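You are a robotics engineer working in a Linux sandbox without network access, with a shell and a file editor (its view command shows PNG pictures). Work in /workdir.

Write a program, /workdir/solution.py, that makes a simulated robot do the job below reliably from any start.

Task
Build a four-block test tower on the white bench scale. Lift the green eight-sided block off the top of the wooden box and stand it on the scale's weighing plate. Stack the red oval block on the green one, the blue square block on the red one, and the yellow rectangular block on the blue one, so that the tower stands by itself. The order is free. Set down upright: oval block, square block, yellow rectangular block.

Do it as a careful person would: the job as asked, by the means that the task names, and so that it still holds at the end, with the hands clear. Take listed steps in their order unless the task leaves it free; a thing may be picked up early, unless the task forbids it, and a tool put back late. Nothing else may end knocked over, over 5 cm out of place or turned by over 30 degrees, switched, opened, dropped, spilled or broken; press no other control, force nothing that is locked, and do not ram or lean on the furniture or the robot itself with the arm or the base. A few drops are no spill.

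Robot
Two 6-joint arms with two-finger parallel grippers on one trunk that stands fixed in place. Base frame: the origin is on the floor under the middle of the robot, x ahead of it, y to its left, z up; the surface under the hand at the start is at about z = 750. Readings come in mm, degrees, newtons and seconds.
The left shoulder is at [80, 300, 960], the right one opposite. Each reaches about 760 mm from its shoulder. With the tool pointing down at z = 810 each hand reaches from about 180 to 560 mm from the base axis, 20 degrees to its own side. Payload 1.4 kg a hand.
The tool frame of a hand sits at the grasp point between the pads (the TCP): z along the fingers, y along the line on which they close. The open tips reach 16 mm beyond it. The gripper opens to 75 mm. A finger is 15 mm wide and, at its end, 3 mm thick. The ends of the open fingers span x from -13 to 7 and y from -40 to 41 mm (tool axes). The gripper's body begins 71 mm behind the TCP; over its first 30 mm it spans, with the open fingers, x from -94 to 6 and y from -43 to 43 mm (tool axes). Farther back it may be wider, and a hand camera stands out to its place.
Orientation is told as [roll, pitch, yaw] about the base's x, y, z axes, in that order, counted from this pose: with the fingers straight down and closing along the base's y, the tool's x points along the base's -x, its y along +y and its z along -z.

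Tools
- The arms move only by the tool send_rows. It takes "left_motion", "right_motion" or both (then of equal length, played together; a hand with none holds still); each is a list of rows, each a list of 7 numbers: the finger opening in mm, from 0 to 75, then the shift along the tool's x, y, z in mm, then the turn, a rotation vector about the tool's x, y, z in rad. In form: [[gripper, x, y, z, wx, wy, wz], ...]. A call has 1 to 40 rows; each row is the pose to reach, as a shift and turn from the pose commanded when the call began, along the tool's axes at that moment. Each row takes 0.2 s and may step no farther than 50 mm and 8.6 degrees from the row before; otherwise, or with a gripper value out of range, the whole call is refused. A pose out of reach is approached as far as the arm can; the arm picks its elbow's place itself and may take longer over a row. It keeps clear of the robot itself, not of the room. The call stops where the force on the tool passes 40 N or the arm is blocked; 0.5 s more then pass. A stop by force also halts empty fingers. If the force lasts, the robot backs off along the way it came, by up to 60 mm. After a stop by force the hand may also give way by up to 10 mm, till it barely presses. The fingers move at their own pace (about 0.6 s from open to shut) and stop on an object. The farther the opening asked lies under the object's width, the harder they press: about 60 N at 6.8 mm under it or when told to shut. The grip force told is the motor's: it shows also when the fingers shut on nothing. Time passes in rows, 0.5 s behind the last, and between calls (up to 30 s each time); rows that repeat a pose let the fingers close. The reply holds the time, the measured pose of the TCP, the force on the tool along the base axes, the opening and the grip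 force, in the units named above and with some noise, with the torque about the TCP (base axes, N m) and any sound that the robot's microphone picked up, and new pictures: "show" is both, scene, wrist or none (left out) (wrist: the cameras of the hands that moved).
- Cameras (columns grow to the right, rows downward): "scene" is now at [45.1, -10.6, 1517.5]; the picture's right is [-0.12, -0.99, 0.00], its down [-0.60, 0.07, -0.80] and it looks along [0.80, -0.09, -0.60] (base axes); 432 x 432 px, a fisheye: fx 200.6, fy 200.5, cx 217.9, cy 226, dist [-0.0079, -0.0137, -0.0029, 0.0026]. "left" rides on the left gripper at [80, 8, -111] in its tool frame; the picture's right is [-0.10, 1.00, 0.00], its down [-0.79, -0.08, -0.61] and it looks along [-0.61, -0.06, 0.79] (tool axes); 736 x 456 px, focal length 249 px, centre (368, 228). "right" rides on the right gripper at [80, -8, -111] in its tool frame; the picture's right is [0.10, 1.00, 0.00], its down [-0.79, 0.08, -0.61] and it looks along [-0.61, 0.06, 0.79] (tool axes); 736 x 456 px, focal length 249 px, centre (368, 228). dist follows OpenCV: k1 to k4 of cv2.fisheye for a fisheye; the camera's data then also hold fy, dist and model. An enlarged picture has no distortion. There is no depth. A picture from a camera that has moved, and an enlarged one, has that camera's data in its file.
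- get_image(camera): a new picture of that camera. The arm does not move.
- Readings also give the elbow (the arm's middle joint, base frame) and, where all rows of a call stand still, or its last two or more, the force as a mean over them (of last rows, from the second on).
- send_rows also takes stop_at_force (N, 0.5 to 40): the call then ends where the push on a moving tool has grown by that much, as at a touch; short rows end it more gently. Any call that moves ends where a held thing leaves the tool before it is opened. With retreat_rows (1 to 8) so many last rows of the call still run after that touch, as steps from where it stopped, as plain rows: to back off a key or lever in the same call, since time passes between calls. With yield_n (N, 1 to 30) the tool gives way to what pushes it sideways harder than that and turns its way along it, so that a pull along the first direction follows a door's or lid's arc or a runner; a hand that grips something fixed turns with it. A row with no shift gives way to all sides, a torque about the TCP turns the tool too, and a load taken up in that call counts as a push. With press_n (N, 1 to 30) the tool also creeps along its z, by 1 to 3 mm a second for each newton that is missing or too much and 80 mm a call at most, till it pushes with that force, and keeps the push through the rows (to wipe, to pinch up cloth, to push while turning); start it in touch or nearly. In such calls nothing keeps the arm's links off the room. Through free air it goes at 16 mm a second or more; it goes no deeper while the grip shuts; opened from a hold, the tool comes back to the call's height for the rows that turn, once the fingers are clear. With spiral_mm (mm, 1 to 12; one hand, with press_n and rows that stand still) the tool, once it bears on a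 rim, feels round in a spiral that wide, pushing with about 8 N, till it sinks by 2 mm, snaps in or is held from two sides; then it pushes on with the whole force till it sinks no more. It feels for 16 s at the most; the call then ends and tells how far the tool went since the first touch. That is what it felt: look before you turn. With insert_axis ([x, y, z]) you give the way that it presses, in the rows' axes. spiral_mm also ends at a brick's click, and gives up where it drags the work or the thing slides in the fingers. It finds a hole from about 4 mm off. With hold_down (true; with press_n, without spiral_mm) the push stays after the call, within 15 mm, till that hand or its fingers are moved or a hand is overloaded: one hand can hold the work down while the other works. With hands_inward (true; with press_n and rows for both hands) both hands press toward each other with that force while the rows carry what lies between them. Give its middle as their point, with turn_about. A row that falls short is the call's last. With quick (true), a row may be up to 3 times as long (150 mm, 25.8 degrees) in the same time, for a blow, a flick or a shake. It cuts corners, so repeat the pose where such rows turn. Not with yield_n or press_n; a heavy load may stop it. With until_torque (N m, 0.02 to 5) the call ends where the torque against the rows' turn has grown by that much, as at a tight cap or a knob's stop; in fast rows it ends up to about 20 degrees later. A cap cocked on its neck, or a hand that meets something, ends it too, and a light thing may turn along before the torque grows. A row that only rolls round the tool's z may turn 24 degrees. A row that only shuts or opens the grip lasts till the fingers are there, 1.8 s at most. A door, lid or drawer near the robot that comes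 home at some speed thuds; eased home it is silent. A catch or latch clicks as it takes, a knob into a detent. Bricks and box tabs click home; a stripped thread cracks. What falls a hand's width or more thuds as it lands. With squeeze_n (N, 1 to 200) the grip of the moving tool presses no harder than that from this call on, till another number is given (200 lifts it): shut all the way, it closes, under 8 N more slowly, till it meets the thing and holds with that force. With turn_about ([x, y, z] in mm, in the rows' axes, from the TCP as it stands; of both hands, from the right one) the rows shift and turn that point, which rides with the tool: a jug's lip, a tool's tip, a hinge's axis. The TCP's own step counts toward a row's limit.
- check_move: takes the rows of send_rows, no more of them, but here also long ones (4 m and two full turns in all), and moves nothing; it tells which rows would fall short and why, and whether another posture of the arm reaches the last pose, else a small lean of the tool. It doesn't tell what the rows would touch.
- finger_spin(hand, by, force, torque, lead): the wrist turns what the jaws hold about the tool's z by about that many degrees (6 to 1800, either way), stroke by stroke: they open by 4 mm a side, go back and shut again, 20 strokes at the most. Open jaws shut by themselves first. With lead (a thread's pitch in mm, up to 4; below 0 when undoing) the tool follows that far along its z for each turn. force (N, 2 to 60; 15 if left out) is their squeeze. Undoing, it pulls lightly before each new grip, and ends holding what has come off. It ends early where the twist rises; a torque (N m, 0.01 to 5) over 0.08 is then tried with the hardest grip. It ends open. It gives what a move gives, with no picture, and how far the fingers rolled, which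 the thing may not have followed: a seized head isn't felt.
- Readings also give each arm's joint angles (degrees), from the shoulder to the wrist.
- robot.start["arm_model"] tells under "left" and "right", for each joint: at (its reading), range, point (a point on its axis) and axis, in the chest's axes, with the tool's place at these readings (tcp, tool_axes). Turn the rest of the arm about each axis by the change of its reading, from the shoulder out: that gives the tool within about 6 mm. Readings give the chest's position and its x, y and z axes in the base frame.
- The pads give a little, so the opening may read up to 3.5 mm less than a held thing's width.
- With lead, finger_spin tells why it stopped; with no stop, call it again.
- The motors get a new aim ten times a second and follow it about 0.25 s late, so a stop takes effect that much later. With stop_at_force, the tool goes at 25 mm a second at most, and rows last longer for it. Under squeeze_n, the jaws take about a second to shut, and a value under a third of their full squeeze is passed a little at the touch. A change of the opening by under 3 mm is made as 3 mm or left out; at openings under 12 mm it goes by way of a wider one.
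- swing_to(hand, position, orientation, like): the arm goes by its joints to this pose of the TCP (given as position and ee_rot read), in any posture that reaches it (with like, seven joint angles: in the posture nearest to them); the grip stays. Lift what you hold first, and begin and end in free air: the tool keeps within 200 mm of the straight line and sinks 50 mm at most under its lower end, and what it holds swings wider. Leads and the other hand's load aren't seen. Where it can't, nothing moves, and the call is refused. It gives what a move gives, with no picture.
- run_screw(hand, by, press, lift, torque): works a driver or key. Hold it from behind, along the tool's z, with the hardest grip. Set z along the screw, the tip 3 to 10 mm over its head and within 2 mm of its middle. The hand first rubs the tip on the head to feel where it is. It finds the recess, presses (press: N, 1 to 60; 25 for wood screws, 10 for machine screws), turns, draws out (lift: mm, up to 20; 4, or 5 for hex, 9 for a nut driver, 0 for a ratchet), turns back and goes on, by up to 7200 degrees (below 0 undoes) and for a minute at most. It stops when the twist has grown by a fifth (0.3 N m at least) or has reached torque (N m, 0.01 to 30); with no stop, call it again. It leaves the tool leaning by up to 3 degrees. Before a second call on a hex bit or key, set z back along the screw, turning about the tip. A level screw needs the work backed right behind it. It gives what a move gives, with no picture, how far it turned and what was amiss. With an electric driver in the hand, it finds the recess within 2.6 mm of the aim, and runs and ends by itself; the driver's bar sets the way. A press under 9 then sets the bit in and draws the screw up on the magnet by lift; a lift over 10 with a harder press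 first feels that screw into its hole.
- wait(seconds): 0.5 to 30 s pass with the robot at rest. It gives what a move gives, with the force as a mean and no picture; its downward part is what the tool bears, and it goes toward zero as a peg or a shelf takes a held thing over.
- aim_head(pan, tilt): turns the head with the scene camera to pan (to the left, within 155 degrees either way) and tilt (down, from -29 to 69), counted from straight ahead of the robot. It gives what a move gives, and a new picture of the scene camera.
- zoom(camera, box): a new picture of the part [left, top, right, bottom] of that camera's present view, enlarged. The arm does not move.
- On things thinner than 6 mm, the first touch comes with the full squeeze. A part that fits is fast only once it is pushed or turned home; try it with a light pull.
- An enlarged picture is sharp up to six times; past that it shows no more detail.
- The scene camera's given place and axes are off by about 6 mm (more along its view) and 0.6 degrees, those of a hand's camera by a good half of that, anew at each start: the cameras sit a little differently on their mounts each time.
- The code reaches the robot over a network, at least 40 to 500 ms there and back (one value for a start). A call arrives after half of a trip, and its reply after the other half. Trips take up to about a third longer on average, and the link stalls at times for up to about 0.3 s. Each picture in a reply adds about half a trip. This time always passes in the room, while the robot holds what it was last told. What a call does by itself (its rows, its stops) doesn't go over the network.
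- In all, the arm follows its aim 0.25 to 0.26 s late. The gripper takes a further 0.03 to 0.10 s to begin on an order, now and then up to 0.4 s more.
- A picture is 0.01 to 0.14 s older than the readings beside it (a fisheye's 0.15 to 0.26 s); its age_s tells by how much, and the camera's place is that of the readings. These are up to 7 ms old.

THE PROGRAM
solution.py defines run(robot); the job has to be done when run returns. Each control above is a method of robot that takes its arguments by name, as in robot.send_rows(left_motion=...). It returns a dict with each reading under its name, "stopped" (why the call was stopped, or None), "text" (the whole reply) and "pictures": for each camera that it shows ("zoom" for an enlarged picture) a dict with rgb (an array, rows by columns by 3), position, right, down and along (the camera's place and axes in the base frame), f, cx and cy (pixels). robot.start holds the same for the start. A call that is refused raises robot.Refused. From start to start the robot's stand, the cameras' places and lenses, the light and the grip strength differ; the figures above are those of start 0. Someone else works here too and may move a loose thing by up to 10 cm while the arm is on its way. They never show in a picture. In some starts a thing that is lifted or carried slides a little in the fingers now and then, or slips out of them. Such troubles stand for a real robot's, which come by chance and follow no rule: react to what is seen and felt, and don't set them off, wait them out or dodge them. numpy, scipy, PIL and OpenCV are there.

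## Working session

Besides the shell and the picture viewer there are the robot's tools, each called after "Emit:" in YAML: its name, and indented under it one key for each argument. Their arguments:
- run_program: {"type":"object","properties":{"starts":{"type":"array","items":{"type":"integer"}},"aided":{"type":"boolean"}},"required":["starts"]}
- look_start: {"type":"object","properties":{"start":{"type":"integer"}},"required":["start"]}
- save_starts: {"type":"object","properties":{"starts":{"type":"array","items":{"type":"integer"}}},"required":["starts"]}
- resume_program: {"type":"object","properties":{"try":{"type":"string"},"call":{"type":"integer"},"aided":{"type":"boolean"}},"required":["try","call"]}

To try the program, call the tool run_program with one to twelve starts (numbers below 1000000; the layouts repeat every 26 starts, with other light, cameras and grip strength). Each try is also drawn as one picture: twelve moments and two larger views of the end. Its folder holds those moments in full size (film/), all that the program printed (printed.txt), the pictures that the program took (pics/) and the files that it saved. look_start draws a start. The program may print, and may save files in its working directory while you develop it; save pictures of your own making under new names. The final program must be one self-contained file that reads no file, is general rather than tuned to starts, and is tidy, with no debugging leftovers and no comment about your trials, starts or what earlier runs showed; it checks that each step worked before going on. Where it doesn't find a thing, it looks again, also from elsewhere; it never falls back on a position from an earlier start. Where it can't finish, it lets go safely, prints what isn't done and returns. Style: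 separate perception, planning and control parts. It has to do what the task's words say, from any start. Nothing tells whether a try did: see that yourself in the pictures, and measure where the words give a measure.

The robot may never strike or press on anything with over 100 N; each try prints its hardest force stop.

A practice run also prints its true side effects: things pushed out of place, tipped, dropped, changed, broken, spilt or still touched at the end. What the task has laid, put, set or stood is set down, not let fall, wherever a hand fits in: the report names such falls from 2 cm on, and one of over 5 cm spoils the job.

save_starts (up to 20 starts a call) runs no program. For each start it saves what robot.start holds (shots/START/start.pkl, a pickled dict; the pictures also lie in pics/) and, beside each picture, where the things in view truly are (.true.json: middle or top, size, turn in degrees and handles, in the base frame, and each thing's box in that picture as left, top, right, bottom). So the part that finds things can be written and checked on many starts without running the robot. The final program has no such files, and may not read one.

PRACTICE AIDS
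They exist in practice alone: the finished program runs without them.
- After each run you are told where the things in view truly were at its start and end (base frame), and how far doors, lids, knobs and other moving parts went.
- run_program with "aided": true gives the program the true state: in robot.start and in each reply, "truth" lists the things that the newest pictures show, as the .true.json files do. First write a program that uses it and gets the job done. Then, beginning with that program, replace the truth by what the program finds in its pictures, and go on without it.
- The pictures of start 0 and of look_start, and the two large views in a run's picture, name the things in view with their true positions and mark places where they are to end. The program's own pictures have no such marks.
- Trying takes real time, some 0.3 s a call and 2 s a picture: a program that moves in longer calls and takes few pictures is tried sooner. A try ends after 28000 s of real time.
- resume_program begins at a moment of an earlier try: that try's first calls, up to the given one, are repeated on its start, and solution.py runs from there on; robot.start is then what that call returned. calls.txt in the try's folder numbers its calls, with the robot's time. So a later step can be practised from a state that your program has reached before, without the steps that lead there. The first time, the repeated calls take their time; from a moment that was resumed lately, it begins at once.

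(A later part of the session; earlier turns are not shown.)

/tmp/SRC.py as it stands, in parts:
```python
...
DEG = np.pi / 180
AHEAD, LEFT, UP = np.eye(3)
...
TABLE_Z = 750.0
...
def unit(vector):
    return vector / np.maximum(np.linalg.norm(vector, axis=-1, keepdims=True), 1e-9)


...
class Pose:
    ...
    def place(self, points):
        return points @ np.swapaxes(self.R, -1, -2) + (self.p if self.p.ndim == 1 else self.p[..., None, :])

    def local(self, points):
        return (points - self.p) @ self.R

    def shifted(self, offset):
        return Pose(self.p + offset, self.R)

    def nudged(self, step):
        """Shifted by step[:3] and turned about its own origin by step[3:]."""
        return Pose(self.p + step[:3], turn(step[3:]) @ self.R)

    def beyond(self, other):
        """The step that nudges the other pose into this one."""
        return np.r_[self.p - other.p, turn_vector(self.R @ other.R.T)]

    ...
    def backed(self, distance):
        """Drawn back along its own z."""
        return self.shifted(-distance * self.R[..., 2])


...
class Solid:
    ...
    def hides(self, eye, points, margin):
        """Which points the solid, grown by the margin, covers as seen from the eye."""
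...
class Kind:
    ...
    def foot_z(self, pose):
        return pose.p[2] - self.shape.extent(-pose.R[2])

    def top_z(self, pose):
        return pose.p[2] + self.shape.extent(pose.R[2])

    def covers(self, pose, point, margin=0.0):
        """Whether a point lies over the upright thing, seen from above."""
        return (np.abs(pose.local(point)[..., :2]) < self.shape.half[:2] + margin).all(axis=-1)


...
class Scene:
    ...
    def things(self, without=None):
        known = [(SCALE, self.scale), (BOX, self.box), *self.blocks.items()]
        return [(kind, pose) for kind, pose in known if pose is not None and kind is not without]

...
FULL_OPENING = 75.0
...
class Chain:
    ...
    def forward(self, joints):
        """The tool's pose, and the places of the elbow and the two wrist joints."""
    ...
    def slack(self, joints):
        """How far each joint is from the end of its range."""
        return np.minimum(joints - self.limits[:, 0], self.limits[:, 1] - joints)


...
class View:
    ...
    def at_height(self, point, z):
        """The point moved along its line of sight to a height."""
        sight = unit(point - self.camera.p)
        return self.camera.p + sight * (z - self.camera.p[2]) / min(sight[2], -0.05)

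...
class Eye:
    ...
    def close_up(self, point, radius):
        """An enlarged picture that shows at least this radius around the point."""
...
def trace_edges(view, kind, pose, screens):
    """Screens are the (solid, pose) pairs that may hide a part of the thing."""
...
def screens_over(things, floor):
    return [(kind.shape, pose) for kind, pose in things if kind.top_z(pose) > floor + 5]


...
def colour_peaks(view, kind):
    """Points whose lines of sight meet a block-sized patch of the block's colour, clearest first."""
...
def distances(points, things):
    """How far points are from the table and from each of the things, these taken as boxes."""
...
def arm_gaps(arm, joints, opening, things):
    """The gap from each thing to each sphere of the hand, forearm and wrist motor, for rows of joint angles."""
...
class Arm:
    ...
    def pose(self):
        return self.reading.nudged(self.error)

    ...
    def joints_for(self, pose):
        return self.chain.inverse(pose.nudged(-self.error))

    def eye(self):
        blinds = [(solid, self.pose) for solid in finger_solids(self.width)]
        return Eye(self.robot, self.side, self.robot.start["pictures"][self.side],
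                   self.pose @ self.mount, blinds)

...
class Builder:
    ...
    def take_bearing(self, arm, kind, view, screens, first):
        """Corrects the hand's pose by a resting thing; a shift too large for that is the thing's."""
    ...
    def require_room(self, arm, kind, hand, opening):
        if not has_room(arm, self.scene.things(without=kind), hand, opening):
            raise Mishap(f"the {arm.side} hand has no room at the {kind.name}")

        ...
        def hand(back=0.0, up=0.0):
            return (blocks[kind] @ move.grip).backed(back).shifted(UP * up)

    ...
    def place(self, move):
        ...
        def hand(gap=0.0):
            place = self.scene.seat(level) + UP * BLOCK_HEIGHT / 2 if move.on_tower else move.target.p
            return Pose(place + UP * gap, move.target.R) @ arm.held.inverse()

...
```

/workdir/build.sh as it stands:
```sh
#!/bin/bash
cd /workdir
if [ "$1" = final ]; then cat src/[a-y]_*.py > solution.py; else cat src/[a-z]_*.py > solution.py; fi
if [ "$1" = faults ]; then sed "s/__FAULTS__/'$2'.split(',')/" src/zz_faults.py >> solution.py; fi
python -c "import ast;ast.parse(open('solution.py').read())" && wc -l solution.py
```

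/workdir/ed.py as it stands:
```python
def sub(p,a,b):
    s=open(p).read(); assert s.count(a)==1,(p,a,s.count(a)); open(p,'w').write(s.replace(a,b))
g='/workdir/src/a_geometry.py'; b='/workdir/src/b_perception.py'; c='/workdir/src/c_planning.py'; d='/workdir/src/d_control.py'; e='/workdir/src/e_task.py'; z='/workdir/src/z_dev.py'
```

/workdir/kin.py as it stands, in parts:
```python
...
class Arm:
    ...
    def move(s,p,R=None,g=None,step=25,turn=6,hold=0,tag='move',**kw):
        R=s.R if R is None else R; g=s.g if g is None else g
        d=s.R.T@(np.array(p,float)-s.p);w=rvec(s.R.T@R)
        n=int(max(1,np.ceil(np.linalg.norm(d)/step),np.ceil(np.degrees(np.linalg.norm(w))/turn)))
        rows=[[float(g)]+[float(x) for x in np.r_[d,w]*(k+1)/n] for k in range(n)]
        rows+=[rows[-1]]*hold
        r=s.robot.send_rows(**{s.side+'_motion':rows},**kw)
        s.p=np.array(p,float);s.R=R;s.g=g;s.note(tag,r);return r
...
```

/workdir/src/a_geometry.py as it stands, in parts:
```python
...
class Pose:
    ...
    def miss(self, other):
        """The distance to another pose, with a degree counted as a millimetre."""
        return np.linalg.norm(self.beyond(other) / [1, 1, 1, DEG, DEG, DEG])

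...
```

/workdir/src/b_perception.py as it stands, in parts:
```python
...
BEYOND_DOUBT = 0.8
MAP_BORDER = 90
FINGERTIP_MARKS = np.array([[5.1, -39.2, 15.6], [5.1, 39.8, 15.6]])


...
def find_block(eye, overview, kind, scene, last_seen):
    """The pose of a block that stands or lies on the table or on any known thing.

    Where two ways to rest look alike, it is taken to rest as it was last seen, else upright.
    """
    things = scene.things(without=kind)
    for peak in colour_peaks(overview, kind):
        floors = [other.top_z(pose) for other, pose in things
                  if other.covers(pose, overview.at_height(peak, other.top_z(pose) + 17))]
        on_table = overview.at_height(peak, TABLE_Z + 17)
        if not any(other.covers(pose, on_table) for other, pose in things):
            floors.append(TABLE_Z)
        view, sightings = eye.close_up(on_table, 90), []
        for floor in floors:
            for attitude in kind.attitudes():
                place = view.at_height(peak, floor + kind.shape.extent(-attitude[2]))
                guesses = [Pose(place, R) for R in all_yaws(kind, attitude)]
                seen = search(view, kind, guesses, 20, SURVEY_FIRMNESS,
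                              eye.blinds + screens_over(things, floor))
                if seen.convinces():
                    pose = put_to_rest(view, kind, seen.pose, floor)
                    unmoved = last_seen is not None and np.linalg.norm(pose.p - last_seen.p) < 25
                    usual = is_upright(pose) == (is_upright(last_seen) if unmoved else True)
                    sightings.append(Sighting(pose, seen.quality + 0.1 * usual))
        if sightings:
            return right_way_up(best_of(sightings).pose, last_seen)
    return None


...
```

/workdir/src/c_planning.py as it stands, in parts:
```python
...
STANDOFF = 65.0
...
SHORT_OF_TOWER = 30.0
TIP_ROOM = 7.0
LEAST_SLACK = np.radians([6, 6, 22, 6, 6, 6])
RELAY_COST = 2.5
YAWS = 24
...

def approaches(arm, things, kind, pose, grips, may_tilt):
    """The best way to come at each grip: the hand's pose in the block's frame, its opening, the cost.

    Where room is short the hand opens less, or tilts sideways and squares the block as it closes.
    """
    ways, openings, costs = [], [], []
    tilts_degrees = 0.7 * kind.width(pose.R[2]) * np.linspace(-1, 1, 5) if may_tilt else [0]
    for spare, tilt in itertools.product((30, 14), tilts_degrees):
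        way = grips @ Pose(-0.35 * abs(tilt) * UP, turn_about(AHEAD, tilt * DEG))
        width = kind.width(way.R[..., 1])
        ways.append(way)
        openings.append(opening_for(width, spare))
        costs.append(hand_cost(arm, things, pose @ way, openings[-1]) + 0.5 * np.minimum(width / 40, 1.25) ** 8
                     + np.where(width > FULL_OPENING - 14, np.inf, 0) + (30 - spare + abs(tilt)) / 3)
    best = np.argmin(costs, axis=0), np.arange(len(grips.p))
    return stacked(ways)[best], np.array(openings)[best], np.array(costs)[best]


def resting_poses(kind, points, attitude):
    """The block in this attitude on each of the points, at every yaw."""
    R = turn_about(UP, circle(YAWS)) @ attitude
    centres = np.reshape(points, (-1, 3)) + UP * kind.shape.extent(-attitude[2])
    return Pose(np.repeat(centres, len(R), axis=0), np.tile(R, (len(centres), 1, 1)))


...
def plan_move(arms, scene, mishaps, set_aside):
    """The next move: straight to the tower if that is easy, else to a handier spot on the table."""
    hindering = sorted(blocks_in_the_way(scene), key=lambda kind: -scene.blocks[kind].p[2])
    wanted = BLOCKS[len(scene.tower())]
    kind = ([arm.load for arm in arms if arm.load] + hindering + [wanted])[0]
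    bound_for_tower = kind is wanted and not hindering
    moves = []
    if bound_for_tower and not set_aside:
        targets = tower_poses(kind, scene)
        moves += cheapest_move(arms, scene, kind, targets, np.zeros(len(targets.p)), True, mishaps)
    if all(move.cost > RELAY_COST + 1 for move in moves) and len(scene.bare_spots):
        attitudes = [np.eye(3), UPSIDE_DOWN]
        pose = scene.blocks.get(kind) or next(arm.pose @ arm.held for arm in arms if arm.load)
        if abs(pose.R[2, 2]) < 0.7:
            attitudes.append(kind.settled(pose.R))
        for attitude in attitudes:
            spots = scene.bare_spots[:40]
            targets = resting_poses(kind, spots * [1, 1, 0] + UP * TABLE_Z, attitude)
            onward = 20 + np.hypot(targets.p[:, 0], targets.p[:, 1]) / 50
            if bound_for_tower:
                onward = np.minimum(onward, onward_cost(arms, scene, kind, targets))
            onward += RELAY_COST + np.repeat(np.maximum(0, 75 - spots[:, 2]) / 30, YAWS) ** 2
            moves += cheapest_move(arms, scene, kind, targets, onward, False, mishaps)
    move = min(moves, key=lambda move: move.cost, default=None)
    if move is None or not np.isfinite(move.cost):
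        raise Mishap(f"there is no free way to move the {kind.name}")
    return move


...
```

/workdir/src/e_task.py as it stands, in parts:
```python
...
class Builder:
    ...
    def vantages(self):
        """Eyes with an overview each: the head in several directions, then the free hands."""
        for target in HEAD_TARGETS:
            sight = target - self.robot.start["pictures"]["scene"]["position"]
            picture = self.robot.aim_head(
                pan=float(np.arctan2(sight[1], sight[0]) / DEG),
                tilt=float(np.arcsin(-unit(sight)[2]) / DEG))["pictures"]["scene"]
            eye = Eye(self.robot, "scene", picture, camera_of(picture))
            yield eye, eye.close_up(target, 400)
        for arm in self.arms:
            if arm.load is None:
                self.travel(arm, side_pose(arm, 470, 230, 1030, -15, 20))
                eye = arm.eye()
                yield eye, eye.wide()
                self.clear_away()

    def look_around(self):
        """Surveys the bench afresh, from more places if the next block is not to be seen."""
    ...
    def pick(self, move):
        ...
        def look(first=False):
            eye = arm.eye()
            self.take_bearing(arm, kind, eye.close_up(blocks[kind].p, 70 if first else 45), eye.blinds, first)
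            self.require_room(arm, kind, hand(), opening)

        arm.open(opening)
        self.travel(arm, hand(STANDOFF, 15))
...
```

View /workdir/o.png

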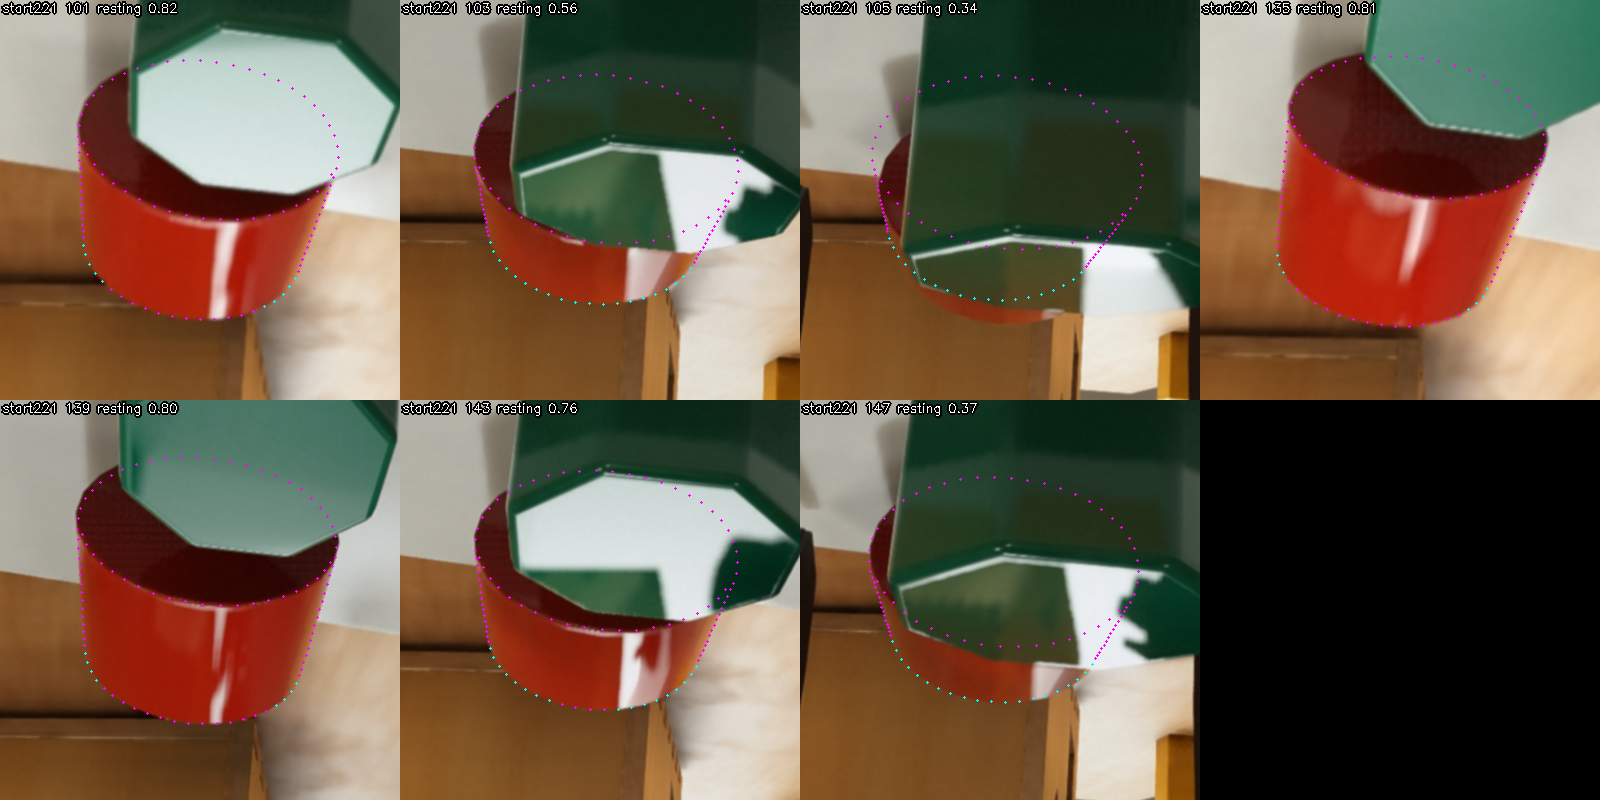

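```bash
cd /workdir; grep -B32 -A3 "does not get" runs/013_start222/log.txt | cut -c1-170; grep -E "PRINT|PLAN|GRASP|RELEASE|seen|STOP|SOUND" runs/013_start220/log.txt | tail -22 | cut -c1-250
```

```text
171 247.0   move r 14.0 [398.  93. 776.] off [-1.1 -0.5  0.  -0.1  0.1  0.2] w 53.5 F [-1.9, -1.5, 0.7] 
172 247.0    sight_resting yellow q 1.00 t 0.52 d [-0.3  0.3  0.6  0.6  0.2  0. ]
173 248.4 GRASP yellow w 23.2 N 50.6 held [-0.9  0.8  6.8] err [-0.6 -3.9 -0.7 -0.9 -1.4 -0. ]
174 250.2   move r 14.0 [399.  93. 809.] off [-0.4 -0.6 -2.  -0.1  0.1  0.1] w 23.2 F [2.7, 1.9, -1.9] 
175 252.9   move r 36.0 [359.  48. 982.] off [-0.6  0.8 -1.4 -0.2  0.2  0.3] w 23.2 F [-0.2, -3.7, -3.6] 
176 257.1   move r 36.0 [ 522. -258.  949.] off [-0.6 -0.1  0.5 -0.1  0.2 -0.1] w 23.2 F [3.8, 0.6, 0.6] 
177 257.1    sight_held yellow q 0.90 t 0.64 d [-0.8 -0.2  0.5  0.2  1.3 -0. ]
177 257.1    sight_resting blue q 0.93 t 0.86 d [ 2.6  2.1 -4.3  0.  -0.8 -2. ]
178 258.9   move r 14.0 [ 537. -257.  948.] off [ 0.9  0.6 -0.3 -0.2 -0.3 -0. ] w 23.2 F [-8.1, -2.1, -2.0] 
179 258.9    sight_held yellow q 0.85 t 0.71 d [-0.2 -0.   0.  -0.1  0.8  0.1]
179 258.9    sight_resting blue q 0.95 t 0.96 d [-1.3  1.7  1.1  0.1 -0.2  2.9]
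180 260.7   move r 14.0 [ 535. -257.  927.] off [-1.   0.3  0.1  0.   0.3 -0.2] w 23.2 F [6.2, 0.0, 1.0] 
181 260.7    sight_held yellow q 0.87 t 0.73 d [-1.8  0.1  0.7 -0.3  0.5  0.1]
181 260.7    sight_resting blue q 0.92 t 0.96 d [-0.2 -0.2  0.2  0.4 -0.4  0.2]
182 262.4   move r 14.0 [ 538. -257.  919.] off [ 0.4  0.1  2.2 -0.   0.   0.1] w 23.2 F [5.9, 0.1, 1.2] 
183 263.5   move r 14.0 [ 537. -257.  914.] off [-0.9  0.2 -2.7 -0.1  0.1  0.1] w 23.2 F [4.4, 0.8, 1.2] 
184 264.7   move r 14.0 [ 537. -257.  916.] off [-0.2  0.4 -0.4  0.1  0.1  0.2] w 23.2 F [-3.6, -0.2, -1.9] 
185 264.7    sight_held yellow q 0.96 t 0.70 d [-0.1  0.1 -0.1 -0.  -2.9  0.1]
185 264.7    sight_resting blue q 0.91 t 0.84 d [ 1.  -2.   0.1 -0.  -0.1  0.2]
186 266.3   move r 14.0 [ 536. -258.  914.] off [-1.4 -0.5 -2.2 -0.2 -0.  -0.2] w 23.2 F [-6.1, -0.1, -1.0] 
187 267.5   move r 14.0 [ 537. -257.  915.] off [-0.7  0.6 -1.7  0.1  0.2  0. ] w 23.2 F [-4.4, 0.1, -2.5] 
188 267.5    sight_held yellow q 0.93 t 0.80 d [-0.7  0.1  0.7 -0.   2.   0.1]
188 267.5    sight_resting blue q 0.91 t 0.88 d [-0.3  0.1  0.1 -0.  -0.  -0. ]
189 269.2   move r 14.0 [ 536. -257.  915.] off [-2.1  0.9 -0.9  0.2  0.2  0.2] w 23.2 F [5.4, 0.5, -0.4] 
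190 270.3   move r 14.0 [ 540. -257.  916.] off [ 1.4  0.3  0.3  0.  -0.2  0.1] w 23.2 F [-5.5, 0.2, -0.1] 
191 270.3    sight_held yellow q 0.90 t 0.67 d [-0.1 -0.   0.   0.1 -2.7 -0. ]
191 270.3    sight_resting blue q 0.94 t 0.83 d [ 0.1  0.1 -0.3 -0.  -0.1  0.1]
192 272.0   move r 14.0 [ 537. -258.  915.] off [-1.7 -0.2 -1.2 -0.1  0.4 -0.1] w 23.2 F [-6.2, -0.7, -1.4] 
193 273.3   move r 14.0 [ 542. -257.  919.] off [ 3.2  0.5  3.3  0.  -0.7 -0. ] w 23.2 F [3.4, -0.4, 0.7] 
194 274.5   move r 14.0 [ 536. -258.  913.] off [-2.5 -0.5 -2.5 -0.1  0.5 -0.1] w 23.2 F [4.5, 1.2, 0.7] 
195 274.5    sight_held yellow q 0.91 t 0.64 d [ 0.3  0.1 -0.2 -0.   2.8  0.1]
195 274.5    sight_resting blue q 0.91 t 0.87 d [ 0.1 -0.1  0.6  0.1  0.1 -0.1]
195 274.5 PRINT the right hand does not get to its place
196 276.5   move r 14.0 [ 534. -258.  947.] off [-2.3  0.3 -0.8 -0.1  0.5  0.1] w 23.2 F [-0.2, 0.8, -3.0] 
197 278.2   move r 36.0 [ 474. -263.  983.] off [-0.2 -0.3  0.7 -0.  -0.4  0. ] w 23.2 F [5.3, 0.8, 1.3] 
198 280.6   move r 36.0 [ 419. -360.  879.] off [-0.9 -0.1 -0.9  0.1  0.3  0.1] w 23.2 F [4.2, -0.4, 0.6] 
172 294.8    seen white [ 573.2 -149.   765.5]; wood [621.1  93.7 821.5]; red [ 596.4 -147.6  828. ]; green [ 593.  -149.6  788. ]; yellow [450.4 200.  770. ] tower 2
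176 299.7    seen white [ 573.2 -149.   765.5]; wood [621.1  93.7 821.5]; red [ 596.4 -147.6  828. ]; green [ 593.  -149.6  788. ]; yellow [450.4 200.  770. ] tower 2
180 303.3    seen white [ 573.2 -149.   765.5]; wood [621.1  93.7 821.5]; red [ 596.4 -147.6  828. ]; green [ 593.  -149.6  788. ]; yellow [450.4 200.  770. ] tower 2
183 308.7    seen white [ 573.2 -149.   765.5]; wood [621.1  93.7 821.5]; red [ 596.4 -147.6  828. ]; green [ 593.  -149.6  788. ]; yellow [450.4 200.  770. ]; blue [  982.  -1270.7   770. ] tower 2
184 313.6 PRINT there is no free way to move the blue square block
190 317.5    seen white [ 573.2 -148.9  765.5]; wood [621.1  93.8 821.5]; red [ 596.1 -147.7  828. ]; green [ 592.6 -149.7  788. ]; yellow [450.4 200.  770. ] tower 2
194 322.7    seen white [ 573.2 -148.9  765.5]; wood [621.1  93.8 821.5]; red [ 596.1 -147.7  828. ]; green [ 592.6 -149.7  788. ]; yellow [450.4 200.  770. ] tower 2
198 326.2    seen white [ 573.2 -148.9  765.5]; wood [621.1  93.8 821.5]; red [ 596.1 -147.7  828. ]; green [ 592.6 -149.7  788. ]; yellow [450.4 200.  770. ] tower 2
204 331.6    seen white [ 573.2 -148.9  765.5]; wood [621.1  93.8 821.5]; red [ 596.1 -147.7  828. ]; green [ 592.6 -149.7  788. ]; yellow [450.4 200.  770. ] tower 2
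209 342.8    seen white [ 573.2 -148.9  765.5]; wood [621.1  93.8 821.5]; red [ 596.1 -147.7  828. ]; green [ 592.6 -149.7  788. ]; yellow [450.4 200.  770. ]; blue [1802.4 -485.9  770. ] tower 2
210 348.6 PRINT there is no free way to move the blue square block
216 352.9    seen white [ 573.2 -149.   765.5]; wood [621.2  93.7 821.5]; red [ 596.4 -147.7  828. ]; green [ 592.8 -149.9  788. ]; yellow [450.6 200.  770. ] tower 2
220 357.9    seen white [ 573.2 -149.   765.5]; wood [621.2  93.7 821.5]; red [ 596.4 -147.7  828. ]; green [ 592.8 -149.9  788. ]; yellow [450.6 200.  770. ] tower 2
224 361.4    seen white [ 573.2 -149.   765.5]; wood [621.2  93.7 821.5]; red [ 596.4 -147.7  828. ]; green [ 592.8 -149.9  788. ]; yellow [450.6 200.  770. ] tower 2
227 366.9    seen white [ 573.2 -149.   765.5]; wood [621.2  93.7 821.5]; red [ 596.4 -147.7  828. ]; green [ 592.8 -149.9  788. ]; yellow [450.6 200.  770. ]; blue [ 1057.2 -1457.9   770. ] tower 2
228 372.0 PRINT there is no free way to move the blue square block
234 375.7    seen white [ 573.2 -149.   765.5]; wood [621.1  93.7 821.5]; red [ 596.3 -147.7  828. ]; green [ 592.7 -149.9  788. ]; yellow [450.5 200.  770. ] tower 2
238 380.5    seen white [ 573.2 -149.   765.5]; wood [621.1  93.7 821.5]; red [ 596.3 -147.7  828. ]; green [ 592.7 -149.9  788. ]; yellow [450.5 200.  770. ] tower 2
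242 384.0    seen white [ 573.2 -149.   765.5]; wood [621.1  93.7 821.5]; red [ 596.3 -147.7  828. ]; green [ 592.7 -149.9  788. ]; yellow [450.5 200.  770. ] tower 2
247 389.6    seen white [ 573.2 -149.   765.5]; wood [621.1  93.7 821.5]; red [ 596.3 -147.7  828. ]; green [ 592.7 -149.9  788. ]; yellow [450.5 200.  770. ]; blue [2049.1   76.5  764. ] lying tower 2
248 395.9 PRINT there is no free way to move the blue square block
248 395.9 PRINT Not done: blue square block, yellow rectangular block not stacked.
```

```bash
cd /workdir; cat t11.py; cp -r src src_bak_013
python - <<'E'
from ed import *
sub(g,'''        """The distance to another pose, with a degree counted as a millimetre."""
        return np.linalg.norm(self.beyond(other) / [1, 1, 1, DEG, DEG, DEG])''','''        """The distance to another pose, with two degrees counted as a millimetre."""
        return np.linalg.norm(self.beyond(other) / np.repeat([1, 2 * DEG], 3))''')
sub(b,'''MAP_BORDER = 90
''','''MAP_BORDER = 90
FARTHEST_REACH = 1000.0
''')
sub(b,'''    for peak in colour_peaks(overview, kind):
        floors = [other.top_z(pose) for other, pose in things
                  if other.covers(pose, overview.at_height(peak, other.top_z(pose) + 17))]
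        on_table = overview.at_height(peak, TABLE_Z + 17)
''','''    for peak in colour_peaks(overview, kind):
        on_table = overview.at_height(peak, TABLE_Z + 17)
        if np.hypot(*on_table[:2]) > FARTHEST_REACH:
            continue
        floors = [other.top_z(pose) for other, pose in things
                  if other.covers(pose, overview.at_height(peak, other.top_z(pose) + 17))]
''')
sub(e,'''            eye = arm.eye()
            self.take_bearing(arm, kind, eye.close_up(blocks[kind].p, 70 if first else 45), eye.blinds, first)
''','''            eye = arm.eye()
            screens = eye.blinds + screens_over(self.scene.things(without=kind), kind.foot_z(blocks[kind]))
            if first or trace_edges(eye.frame, kind, blocks[kind], screens).share > 0.4:
                self.take_bearing(arm, kind, eye.close_up(blocks[kind].p, 70 if first else 45), screens, first)
''')
sub(c,'''def approaches(arm,''','''def hidden_from(arm, things, point, hands):
    """From which of the hand's poses its camera cannot see the point."""
    cameras = (hands @ arm.mount).p
    return np.any([kind.shape.hides(pose.local(point), pose.local(cameras), 0.0) for kind, pose in things], axis=0)


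def approaches(arm,''')
sub(c,'''                     + np.where(width > FULL_OPENING - 14, np.inf, 0) + (30 - spare + abs(tilt)) / 3)''','''                     + np.where(width > FULL_OPENING - 14, np.inf, 0) + (30 - spare + abs(tilt)) / 3
                     + 5 * hidden_from(arm, things, pose.p, (pose @ way).backed(STANDOFF)))''')
sub(c,'''            targets = resting_poses(kind, spots * [1, 1, 0] + UP * TABLE_Z, attitude)
''','''            floor = TABLE_Z + (0 if kind in scene.blocks else TIPS_FIRST)
            targets = resting_poses(kind, spots * [1, 1, 0] + UP * floor, attitude)
''')
sub(c,'''TIP_ROOM = 7.0
''','''TIP_ROOM = 7.0
TIPS_FIRST = 10.0
''')
sub(e,'''            self.require_room(arm, kind, hand(), opening)

        lookout''','''            self.require_room(arm, kind, hand(0 if move.on_tower else TIPS_FIRST), opening)

        lookout''')
E
grep -n "" src/c_planning.py | sed -n '225,256p'
```

```text
from dv import *
class FR:
    def __init__(s,st): s.start=st
def desc(h):
    return '%s hd %4.0f lean %3.0f'%(h.p.round(),np.degrees(np.arctan2(-h.R[0,1],h.R[1,1])),np.degrees(np.arctan2(-h.R[2,0],-h.R[2,2])))
for s in [0,1,2,3]:
    st=pickle.load(open(f'shots/{s}/start.pkl','rb'));T=truths(s)
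    l=pickle.load(open(f'runs/004_start{s}/log.pkl','rb'))
    p=[e[4]['pictures']['zoom'] for e in l if e[0]=='over'][0];ov=View(p,camera_of(p))
    b=Builder(FR(st));sc=b.scene=Scene(T[SCALE],T[BOX],{k:right_way_up(T[k],None) for k in BLOCKS})
    def route(a,g):
        r=plan_route(a,sc,g);q=[a.joints_for(a.pose)]+r
        gap=min(arm_gaps(a,np.linspace(x,y,20),60,sc.things()).min() for x,y in zip(q,q[1:]))
        a.reading=g;return '%d vias gap %.0f'%(len(r)-1,gap)
    for i in range(10):
        if len(sc.tower())==4: break
        sc.bare_spots,sc.front_edge=map_bare_table(ov,sc)
        t=time.time();m=plan_move(b.arms,sc,0,False);a=m.arm;t=time.time()-t
        a.reading=side_pose(a,320,420,930,20,15)
        h0,h1=sc.blocks[m.kind]@m.grip,m.target@m.grip
        r0=route(a,h0.backed(65).shifted(UP*15));a.reading=h0.shifted(UP*35);a.load=m.kind;a.held=m.grip.inverse();del sc.blocks[m.kind]
        r1=route(a,h1.shifted(UP*35));a.load=None;sc.blocks[m.kind]=m.target;a.reading=h1.backed(65);r2=route(a,side_pose(a,320,420,930,20,15))
        print(s,'%6s %5s'%(m.kind.colour,a.side),'T' if m.on_tower else 'r','%.1f'%m.cost,desc(h0),'->',desc(h1),'w %.0f'%m.kind.width(m.grip.R[:,1]),'|',r0,r1,r2,'%.1fs'%t)
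225:    if move is None or not np.isfinite(move.cost):
226:        raise Mishap(f"there is no free way to move the {kind.name}")
227:    return move
228:
229:
230:def plan_route(arm, scene, goal):
231:    """Joint angles to pass on the way to a pose, well clear of everything known."""
232:    def raised(pose, height, pull):
233:        inward = unit((arm.chain.base - pose.p) * [1, 1, 0])
234:        return arm.joints_for(pose.shifted(UP * (height - pose.p[2]) + pull * inward))
235:
236:    def leg_cost(start, end):
237:        joints = np.linspace(start, end, 16)
238:        hands = arm.chain.forward(joints)[0].nudged(arm.error)
239:        gap = arm_gaps(arm, joints, max(arm.width, arm.opening), things).min(axis=(0, 2))
240:        if arm.load:
241:            corners = (hands @ arm.held).place(arm.load.shape.corners)
242:            gap = np.minimum(gap, distances(corners, things).min(axis=(0, 2)))
243:            gap = np.minimum(gap, np.maximum(hands.p[:, 0] - scene.front_edge, 15))
244:        length = np.linalg.norm(np.diff(hands.p, axis=0), axis=1).sum() + 100 * np.abs(end - start).max()
245:        return 40 + length * (1 + np.mean(np.maximum(0, 42 - gap) ** 2) / 25)
246:
247:    things, routes = scene.things(), []
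248:    here, there = arm.joints_for(arm.pose), arm.joints_for(goal)
249:    for rise in (0, 35, 70, 110, 160):
250:        height = max(arm.pose.p[2], goal.p[2]) + rise
251:        choices = [[[]] + [[via] for pull in (0, 60, 120) for via in [raised(pose, height, pull)]
252:                           if (arm.chain.slack(via) > 4 * DEG).all()] for pose in (arm.pose, goal)]
253:        routes += [first + second + [there] for first, second in itertools.product(*choices)]
254:    return min(routes, key=lambda route: sum(map(leg_cost, [here] + route, route)))
```

```bash
cd /workdir; python - <<'E'
from ed import *
sub('t11.py',"""        a.reading=g;return '%d vias gap %.0f'%(len(r)-1,gap)""","""        J=np.vstack([np.linspace(x,y,20) for x,y in zip(q,q[1:])]);H=a.chain.forward(J)[0];ex=''
        if a.load:
            dl=np.linalg.norm(np.diff(H.p,axis=0),axis=1);ex=' lg %.0f mz %.0f/%.0f len %.0f minx %.0f'%(distances((H@a.held).place(a.load.shape.corners),sc.things()).min(),np.average(H.p[1:,2],weights=dl+1e-9),H.p[:,2].max(),dl.sum(),H.p[:,0].min()-sc.front_edge)
        a.reading=g;return '%dv gap %.0f'%(len(r)-1,gap)+ex""")
sub('t11.py',"'|',r0,r1,r2,'%.1fs'%t)","'|',r0,'|',r1,'|',r2,'%.1fs'%t)")
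E
export OMP_NUM_THREADS=1; ./build.sh >/dev/null; cat dv.py | head -20; python t11.py > o1.txt; cut -d'|' -f1,3 o1.txt
```

```text
import glob,pickle,sys,time,json,types
_src=''.join(open(f).read() for f in sorted(glob.glob('/workdir/src/[a-y]_*.py')))
S=types.ModuleType('S');sys.modules['S']=S
open('/tmp/SRC.py','w').write(_src)
exec(compile(_src,'/tmp/SRC.py','exec'),S.__dict__)
globals().update({k:v for k,v in S.__dict__.items() if not k.startswith('__')})
np.set_printoptions(suppress=True,linewidth=220,precision=2)
NAMES={'octagon block':GREEN,'oval block':RED,'square block':BLUE,'rectangle block':YELLOW,'bench scale':SCALE,'shape sorter box':BOX}
def rpy(a): return Rotation.from_euler('xyz',a,degrees=True).as_matrix()@FINGERS_DOWN
def true_pose(t):
    R=turn_about(UP,(t["yaw"]+90)*DEG)
    if t['tilt']>45: R=R@turn([0,np.pi/2,0])
    return Pose(np.array(t['centre'],float)+(UP*6.5 if t['name']=='bench scale' else 0),R)
def truths(s):
    th={}
    for c in ['scene','left','right']:
        for t in json.load(open(f'/workdir/shots/{s%26}/pics/000_{c}.true.json'))['things']:
            if t['name'] in NAMES: th[NAMES[t['name']]]=true_pose(t)
    return th
def draw(view,things,k=1,screens=(),im=None):
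0  green right T 1.3 [590.  43. 917.] hd   45 lean  50 -> [ 585. -155.  792.] hd   60 lean  50 w 33 | 1v gap 44 lg 35 mz 937/1022 len 356 minx 175 
0    red  left r 4.1 [546. 250. 776.] hd   -0 lean  30 -> [457.  73. 776.] hd   30 lean  30 w 31 | 2v gap 37 lg 34 mz 863/881 len 359 minx 40 
0    red right T 0.4 [457.  73. 776.] hd   30 lean  30 -> [ 585. -151.  834.] hd   15 lean  30 w 31 | 1v gap 37 lg 34 mz 879/904 len 367 minx 48 
0   blue right r 5.9 [426.  10. 774.] hd    0 lean  20 -> [ 499. -329.  774.] hd   75 lean  20 w 28 | 2v gap 42 lg 35 mz 841/844 len 418 minx 61 
0   blue right T 2.7 [ 499. -330.  776.] hd -105 lean -25 -> [ 577. -153.  873.] hd   15 lean  65 w 28 | 1v gap 42 lg 35 mz 905/978 len 332 minx 134 
0 yellow  left r 3.8 [447. 200. 776.] hd   -0 lean  25 -> [457.  74. 776.] hd   15 lean  25 w 24 | 1v gap 39 lg 35 mz 829/846 len 180 minx 40 
0 yellow right T 0.4 [457.  74. 776.] hd   15 lean  30 -> [ 585. -151.  914.] hd   15 lean  30 w 24 | 1v gap 43 lg 35 mz 915/984 len 380 minx 92 
1  green right T 0.6 [541.  44. 918.] hd   45 lean  40 -> [ 534. -151.  793.] hd   15 lean  40 w 33 | 1v gap 44 lg 35 mz 914/962 len 322 minx 118 
1    red  left r 3.8 [497. 250. 776.] hd   -0 lean  25 -> [397.  99. 776.] hd   15 lean  25 w 31 | 2v gap 38 lg 35 mz 865/884 len 378 minx 53 
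1    red right T 0.7 [397.  99. 776.] hd   15 lean  25 -> [ 535. -151.  834.] hd   15 lean  25 w 31 | 2v gap 44 lg 35 mz 894/908 len 449 minx 72 
1   blue right r 6.1 [376.  10. 774.] hd    0 lean  20 -> [ 499. -329.  774.] hd   75 lean  20 w 28 | 2v gap 42 lg 35 mz 840/845 len 448 minx 51 
1   blue right T 2.8 [ 499. -330.  776.] hd -105 lean -25 -> [ 530. -158.  873.] hd   45 lean  65 w 28 | 1v gap 42 lg 35 mz 889/943 len 277 minx 147 
1 yellow right T 2.8 [400. 196. 775.] hd   90 lean  40 -> [ 534. -151.  913.] hd   15 lean  40 w 38 | 2v gap 28 lg 35 mz 933/953 len 555 minx 41 
2  green right T 0.3 [541. -56. 919.] hd   45 lean  35 -> [ 534. -250.  794.] hd   -0 lean  35 w 33 | 1v gap 44 lg 35 mz 942/989 len 361 minx 209 
2    red  left r 3.2 [497. 150. 776.] hd   -0 lean  25 -> [397.  -1. 776.] hd   15 lean  25 w 31 | 2v gap 38 lg 35 mz 867/887 len 404 minx 59 
2    red right T 0.2 [397.  -1. 776.] hd   15 lean  25 -> [ 535. -250.  834.] hd   -0 lean  25 w 31 | 2v gap 44 lg 35 mz 892/905 len 435 minx 72 
2   blue right r 6.5 [374. -90. 774.] hd    0 lean  30 -> [395.   3. 774.] hd  -30 lean  30 w 28 | 1v gap 31 lg 35 mz 828/844 len 137 minx 49 
2   blue right T 3.2 [394.   3. 776.] hd  150 lean -30 -> [ 528. -244.  875.] hd  -30 lean  60 w 28 | 2v gap 32 lg 35 mz 921/945 len 454 minx 69 
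2 yellow right T 0.7 [397. 100. 776.] hd   -0 lean  25 -> [ 535. -250.  914.] hd   -0 lean  25 w 24 | 1v gap 39 lg 35 mz 945/984 len 546 minx 33 
3  green right T 0.4 [541.  -6. 919.] hd   45 lean  35 -> [ 534. -201.  794.] hd   15 lean  35 w 33 | 1v gap 44 lg 35 mz 914/962 len 329 minx 124 
3    red  left r 3.1 [497. 200. 776.] hd   -0 lean  25 -> [397.  49. 776.] hd   15 lean  25 w 31 | 2v gap 38 lg 35 mz 863/881 len 342 minx 34 
3    red right T 0.2 [397.  49. 776.] hd   15 lean  25 -> [ 535. -201.  834.] hd   15 lean  25 w 31 | 2v gap 41 lg 35 mz 892/905 len 424 minx 40 
3   blue  left r 5.9 [374. -40. 774.] hd    0 lean  30 -> [395.  53. 774.] hd  -30 lean  30 w 28 | 1v gap 31 lg 35 mz 825/844 len 137 minx 59 
3   blue right T 3.0 [394.  53. 776.] hd  150 lean -30 -> [ 527. -197.  875.] hd  -15 lean  60 w 28 | 2v gap 32 lg 35 mz 917/945 len 457 minx 38 
3 yellow right T 1.5 [396. 150. 775.] hd   -0 lean  40 -> [ 534. -201.  913.] hd   15 lean  40 w 24 | 2v gap 44 lg 35 mz 955/983 len 576 minx 45 
```

```bash
cd /workdir; python - <<'E'
from ed import *
sub(c,'''    """Joint angles to pass on the way to a pose, well clear of everything known."""
    def raised(pose, height, pull):
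        inward = unit((arm.chain.base - pose.p) * [1, 1, 0])
        return arm.joints_for(pose.shifted(UP * (height - pose.p[2]) + pull * inward))

    def leg_cost(start, end):
        joints = np.linspace(start, end, 16)
        hands = arm.chain.forward(joints)[0].nudged(arm.error)
        gap = arm_gaps(arm, joints, max(arm.width, arm.opening), things).min(axis=(0, 2))
        if arm.load:
            corners = (hands @ arm.held).place(arm.load.shape.corners)
            gap = np.minimum(gap, distances(corners, things).min(axis=(0, 2)))
            gap = np.minimum(gap, np.maximum(hands.p[:, 0] - scene.front_edge, 15))
        length = np.linalg.norm(np.diff(hands.p, axis=0), axis=1).sum() + 100 * np.abs(end - start).max()
        return 40 + length * (1 + np.mean(np.maximum(0, 42 - gap) ** 2) / 25)

    things, routes = scene.things(), []
    here, there = arm.joints_for(arm.pose), arm.joints_for(goal)
    for rise in (0, 35, 70, 110, 160):
        height = max(arm.pose.p[2], goal.p[2]) + rise
        choices = [[[]] + [[via] for pull in (0, 60, 120) for via in [raised(pose, height, pull)]
                           if (arm.chain.slack(via) > 4 * DEG).all()] for pose in (arm.pose, goal)]
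        routes += [first + second + [there] for first, second in itertools.product(*choices)]
    return min(routes, key=lambda route: sum(map(leg_cost, [here] + route, route)))''','''    """Joint angles to pass on the way to a pose, well clear of everything known.

    A load is kept low and over the table, where it would not be lost if it slipped.
    """
    def raised(pose, height, pull):
        inward = unit((arm.chain.base - pose.p) * [1, 1, 0])
        return arm.joints_for(pose.shifted(UP * (height - pose.p[2]) + pull * inward))

    def leg_cost(start, end):
        joints = np.linspace(start, end, 16)
        hands = arm.chain.forward(joints)[0].nudged(arm.error)
        gap, fall = arm_gaps(arm, joints, max(arm.width, arm.opening), things).min(axis=(0, 2)), 0
        if arm.load:
            corners = (hands @ arm.held).place(arm.load.shape.corners)
            gap = np.minimum(gap, distances(corners, things).min(axis=(0, 2)))
            gap = np.minimum(gap, np.maximum(hands.p[:, 0] - scene.front_edge, 15))
            fall = hands.p[:, 2] - TABLE_Z
        length = np.linalg.norm(np.diff(hands.p, axis=0), axis=1).sum() + 100 * np.abs(end - start).max()
        return 40 + length * np.mean(1 + np.maximum(0, 42 - gap) ** 2 / 25 + (fall / 150) ** 2)

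    things, routes = scene.things(), []
    here, there = arm.joints_for(arm.pose), arm.joints_for(goal)
    low, high = sorted((arm.pose.p[2], goal.p[2]))
    for height in np.r_[np.arange(low + 15, high, 35), high + np.array([0, 35, 70, 110, 160])]:
        choices = [[[]] + [[via] for pull in (0, 60, 120) for via in [raised(pose, height, pull)]
                           if (arm.chain.slack(via) > 4 * DEG).all()] for pose in (arm.pose, goal)]
        routes += [first + second + [there] for first, second in itertools.product(*choices)]
    return min(routes, key=lambda route: sum(map(leg_cost, [here] + route, route)))''')
E
export OMP_NUM_THREADS=1; python t11.py > o2.txt; paste -d'\n' <(cut -d'|' -f2- o1.txt) <(cut -d'|' -f2- o2.txt) | awk 'NR%2==1{a=$0;next}{print a "   ==> " $0}' | cut -c1-200
```

```text
 0v gap 48 | 1v gap 44 lg 35 mz 937/1022 len 356 minx 175 | 0v gap 40 0.0s   ==>  0v gap 48 | 1v gap 44 lg 35 mz 910/957 len 326 minx 124 | 0v gap 40 0.0s
 0v gap 45 | 2v gap 37 lg 34 mz 863/881 len 359 minx 40 | 1v gap 33 3.2s   ==>  0v gap 45 | 2v gap 37 lg 34 mz 863/881 len 359 minx 40 | 1v gap 33 2.9s
 0v gap 45 | 1v gap 37 lg 34 mz 879/904 len 367 minx 48 | 0v gap 33 0.0s   ==>  0v gap 45 | 1v gap 36 lg 33 mz 863/870 len 338 minx 48 | 0v gap 33 0.0s
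 0v gap 59 | 2v gap 42 lg 35 mz 841/844 len 418 minx 61 | 0v gap 45 3.0s   ==>  0v gap 59 | 2v gap 42 lg 35 mz 841/844 len 418 minx 61 | 0v gap 45 3.7s
 0v gap 58 | 1v gap 42 lg 35 mz 905/978 len 332 minx 134 | 0v gap 44 0.0s   ==>  0v gap 58 | 1v gap 42 lg 35 mz 883/943 len 288 minx 134 | 0v gap 44 0.0s
 0v gap 49 | 1v gap 39 lg 35 mz 829/846 len 180 minx 40 | 0v gap 34 2.6s   ==>  0v gap 49 | 1v gap 37 lg 35 mz 829/846 len 167 minx 82 | 0v gap 34 3.3s
 0v gap 48 | 1v gap 43 lg 35 mz 915/984 len 380 minx 92 | 0v gap 35 0.0s   ==>  0v gap 48 | 1v gap 43 lg 35 mz 915/984 len 380 minx 92 | 0v gap 35 0.0s
 0v gap 47 | 1v gap 44 lg 35 mz 914/962 len 322 minx 118 | 0v gap 36 0.1s   ==>  0v gap 47 | 1v gap 44 lg 35 mz 912/959 len 319 minx 118 | 0v gap 36 0.0s
 0v gap 47 | 2v gap 38 lg 35 mz 865/884 len 378 minx 53 | 0v gap 33 3.1s   ==>  0v gap 47 | 2v gap 38 lg 35 mz 865/884 len 378 minx 53 | 1v gap 34 3.1s
 0v gap 47 | 2v gap 44 lg 35 mz 894/908 len 449 minx 72 | 0v gap 34 0.0s   ==>  0v gap 47 | 2v gap 44 lg 35 mz 864/871 len 399 minx 33 | 0v gap 34 0.0s
 0v gap 59 | 2v gap 42 lg 35 mz 840/845 len 448 minx 51 | 0v gap 45 3.8s   ==>  0v gap 59 | 2v gap 42 lg 35 mz 840/845 len 448 minx 51 | 0v gap 45 4.9s
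 0v gap 58 | 1v gap 42 lg 35 mz 889/943 len 277 minx 147 | 0v gap 45 0.0s   ==>  0v gap 58 | 1v gap 42 lg 35 mz 889/943 len 277 minx 147 | 0v gap 45 0.0s
 1v gap 34 | 2v gap 28 lg 35 mz 933/953 len 555 minx 41 | 0v gap 35 0.0s   ==>  1v gap 34 | 1v gap 28 lg 33 mz 929/948 len 499 minx 41 | 0v gap 35 0.0s
 0v gap 49 | 1v gap 44 lg 35 mz 942/989 len 361 minx 209 | 0v gap 38 0.0s   ==>  0v gap 49 | 1v gap 42 lg 35 mz 912/959 len 333 minx 109 | 0v gap 38 0.0s
 0v gap 47 | 2v gap 38 lg 35 mz 867/887 len 404 minx 59 | 1v gap 34 2.6s   ==>  0v gap 47 | 2v gap 38 lg 35 mz 867/887 len 404 minx 59 | 1v gap 34 2.6s
 0v gap 47 | 2v gap 44 lg 35 mz 892/905 len 435 minx 72 | 0v gap 34 0.0s   ==>  0v gap 47 | 2v gap 44 lg 35 mz 868/874 len 447 minx 72 | 0v gap 34 0.0s
 0v gap 54 | 1v gap 31 lg 35 mz 828/844 len 137 minx 49 | 0v gap 42 2.8s   ==>  0v gap 54 | 1v gap 31 lg 35 mz 828/844 len 137 minx 49 | 0v gap 42 3.1s
 0v gap 53 | 2v gap 32 lg 35 mz 921/945 len 454 minx 69 | 1v gap 45 0.0s   ==>  0v gap 53 | 1v gap 32 lg 35 mz 881/915 len 406 minx 69 | 1v gap 45 0.0s
 1v gap 49 | 1v gap 39 lg 35 mz 945/984 len 546 minx 33 | 1v gap 37 0.0s   ==>  1v gap 49 | 2v gap 39 lg 35 mz 932/951 len 551 minx 33 | 1v gap 37 0.0s
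 0v gap 48 | 1v gap 44 lg 35 mz 914/962 len 329 minx 124 | 0v gap 39 0.0s   ==>  0v gap 48 | 1v gap 44 lg 35 mz 912/960 len 326 minx 124 | 0v gap 39 0.0s
 0v gap 47 | 2v gap 38 lg 35 mz 863/881 len 342 minx 34 | 1v gap 34 2.8s   ==>  0v gap 47 | 2v gap 38 lg 35 mz 863/881 len 342 minx 34 | 1v gap 34 3.0s
 0v gap 47 | 2v gap 41 lg 35 mz 892/905 len 424 minx 40 | 0v gap 34 0.0s   ==>  0v gap 47 | 2v gap 44 lg 35 mz 864/871 len 397 minx 40 | 0v gap 34 0.0s
 0v gap 39 | 1v gap 31 lg 35 mz 825/844 len 137 minx 59 | 1v gap 43 3.2s   ==>  0v gap 39 | 1v gap 31 lg 35 mz 825/844 len 137 minx 59 | 1v gap 43 3.4s
 0v gap 49 | 2v gap 32 lg 35 mz 917/945 len 457 minx 38 | 1v gap 45 0.0s   ==>  0v gap 49 | 1v gap 32 lg 35 mz 883/916 len 425 minx 79 | 1v gap 45 0.0s
 1v gap 45 | 2v gap 44 lg 35 mz 955/983 len 576 minx 45 | 1v gap 36 0.0s   ==>  1v gap 45 | 2v gap 44 lg 35 mz 931/950 len 556 minx 45 | 1v gap 36 0.0s
```

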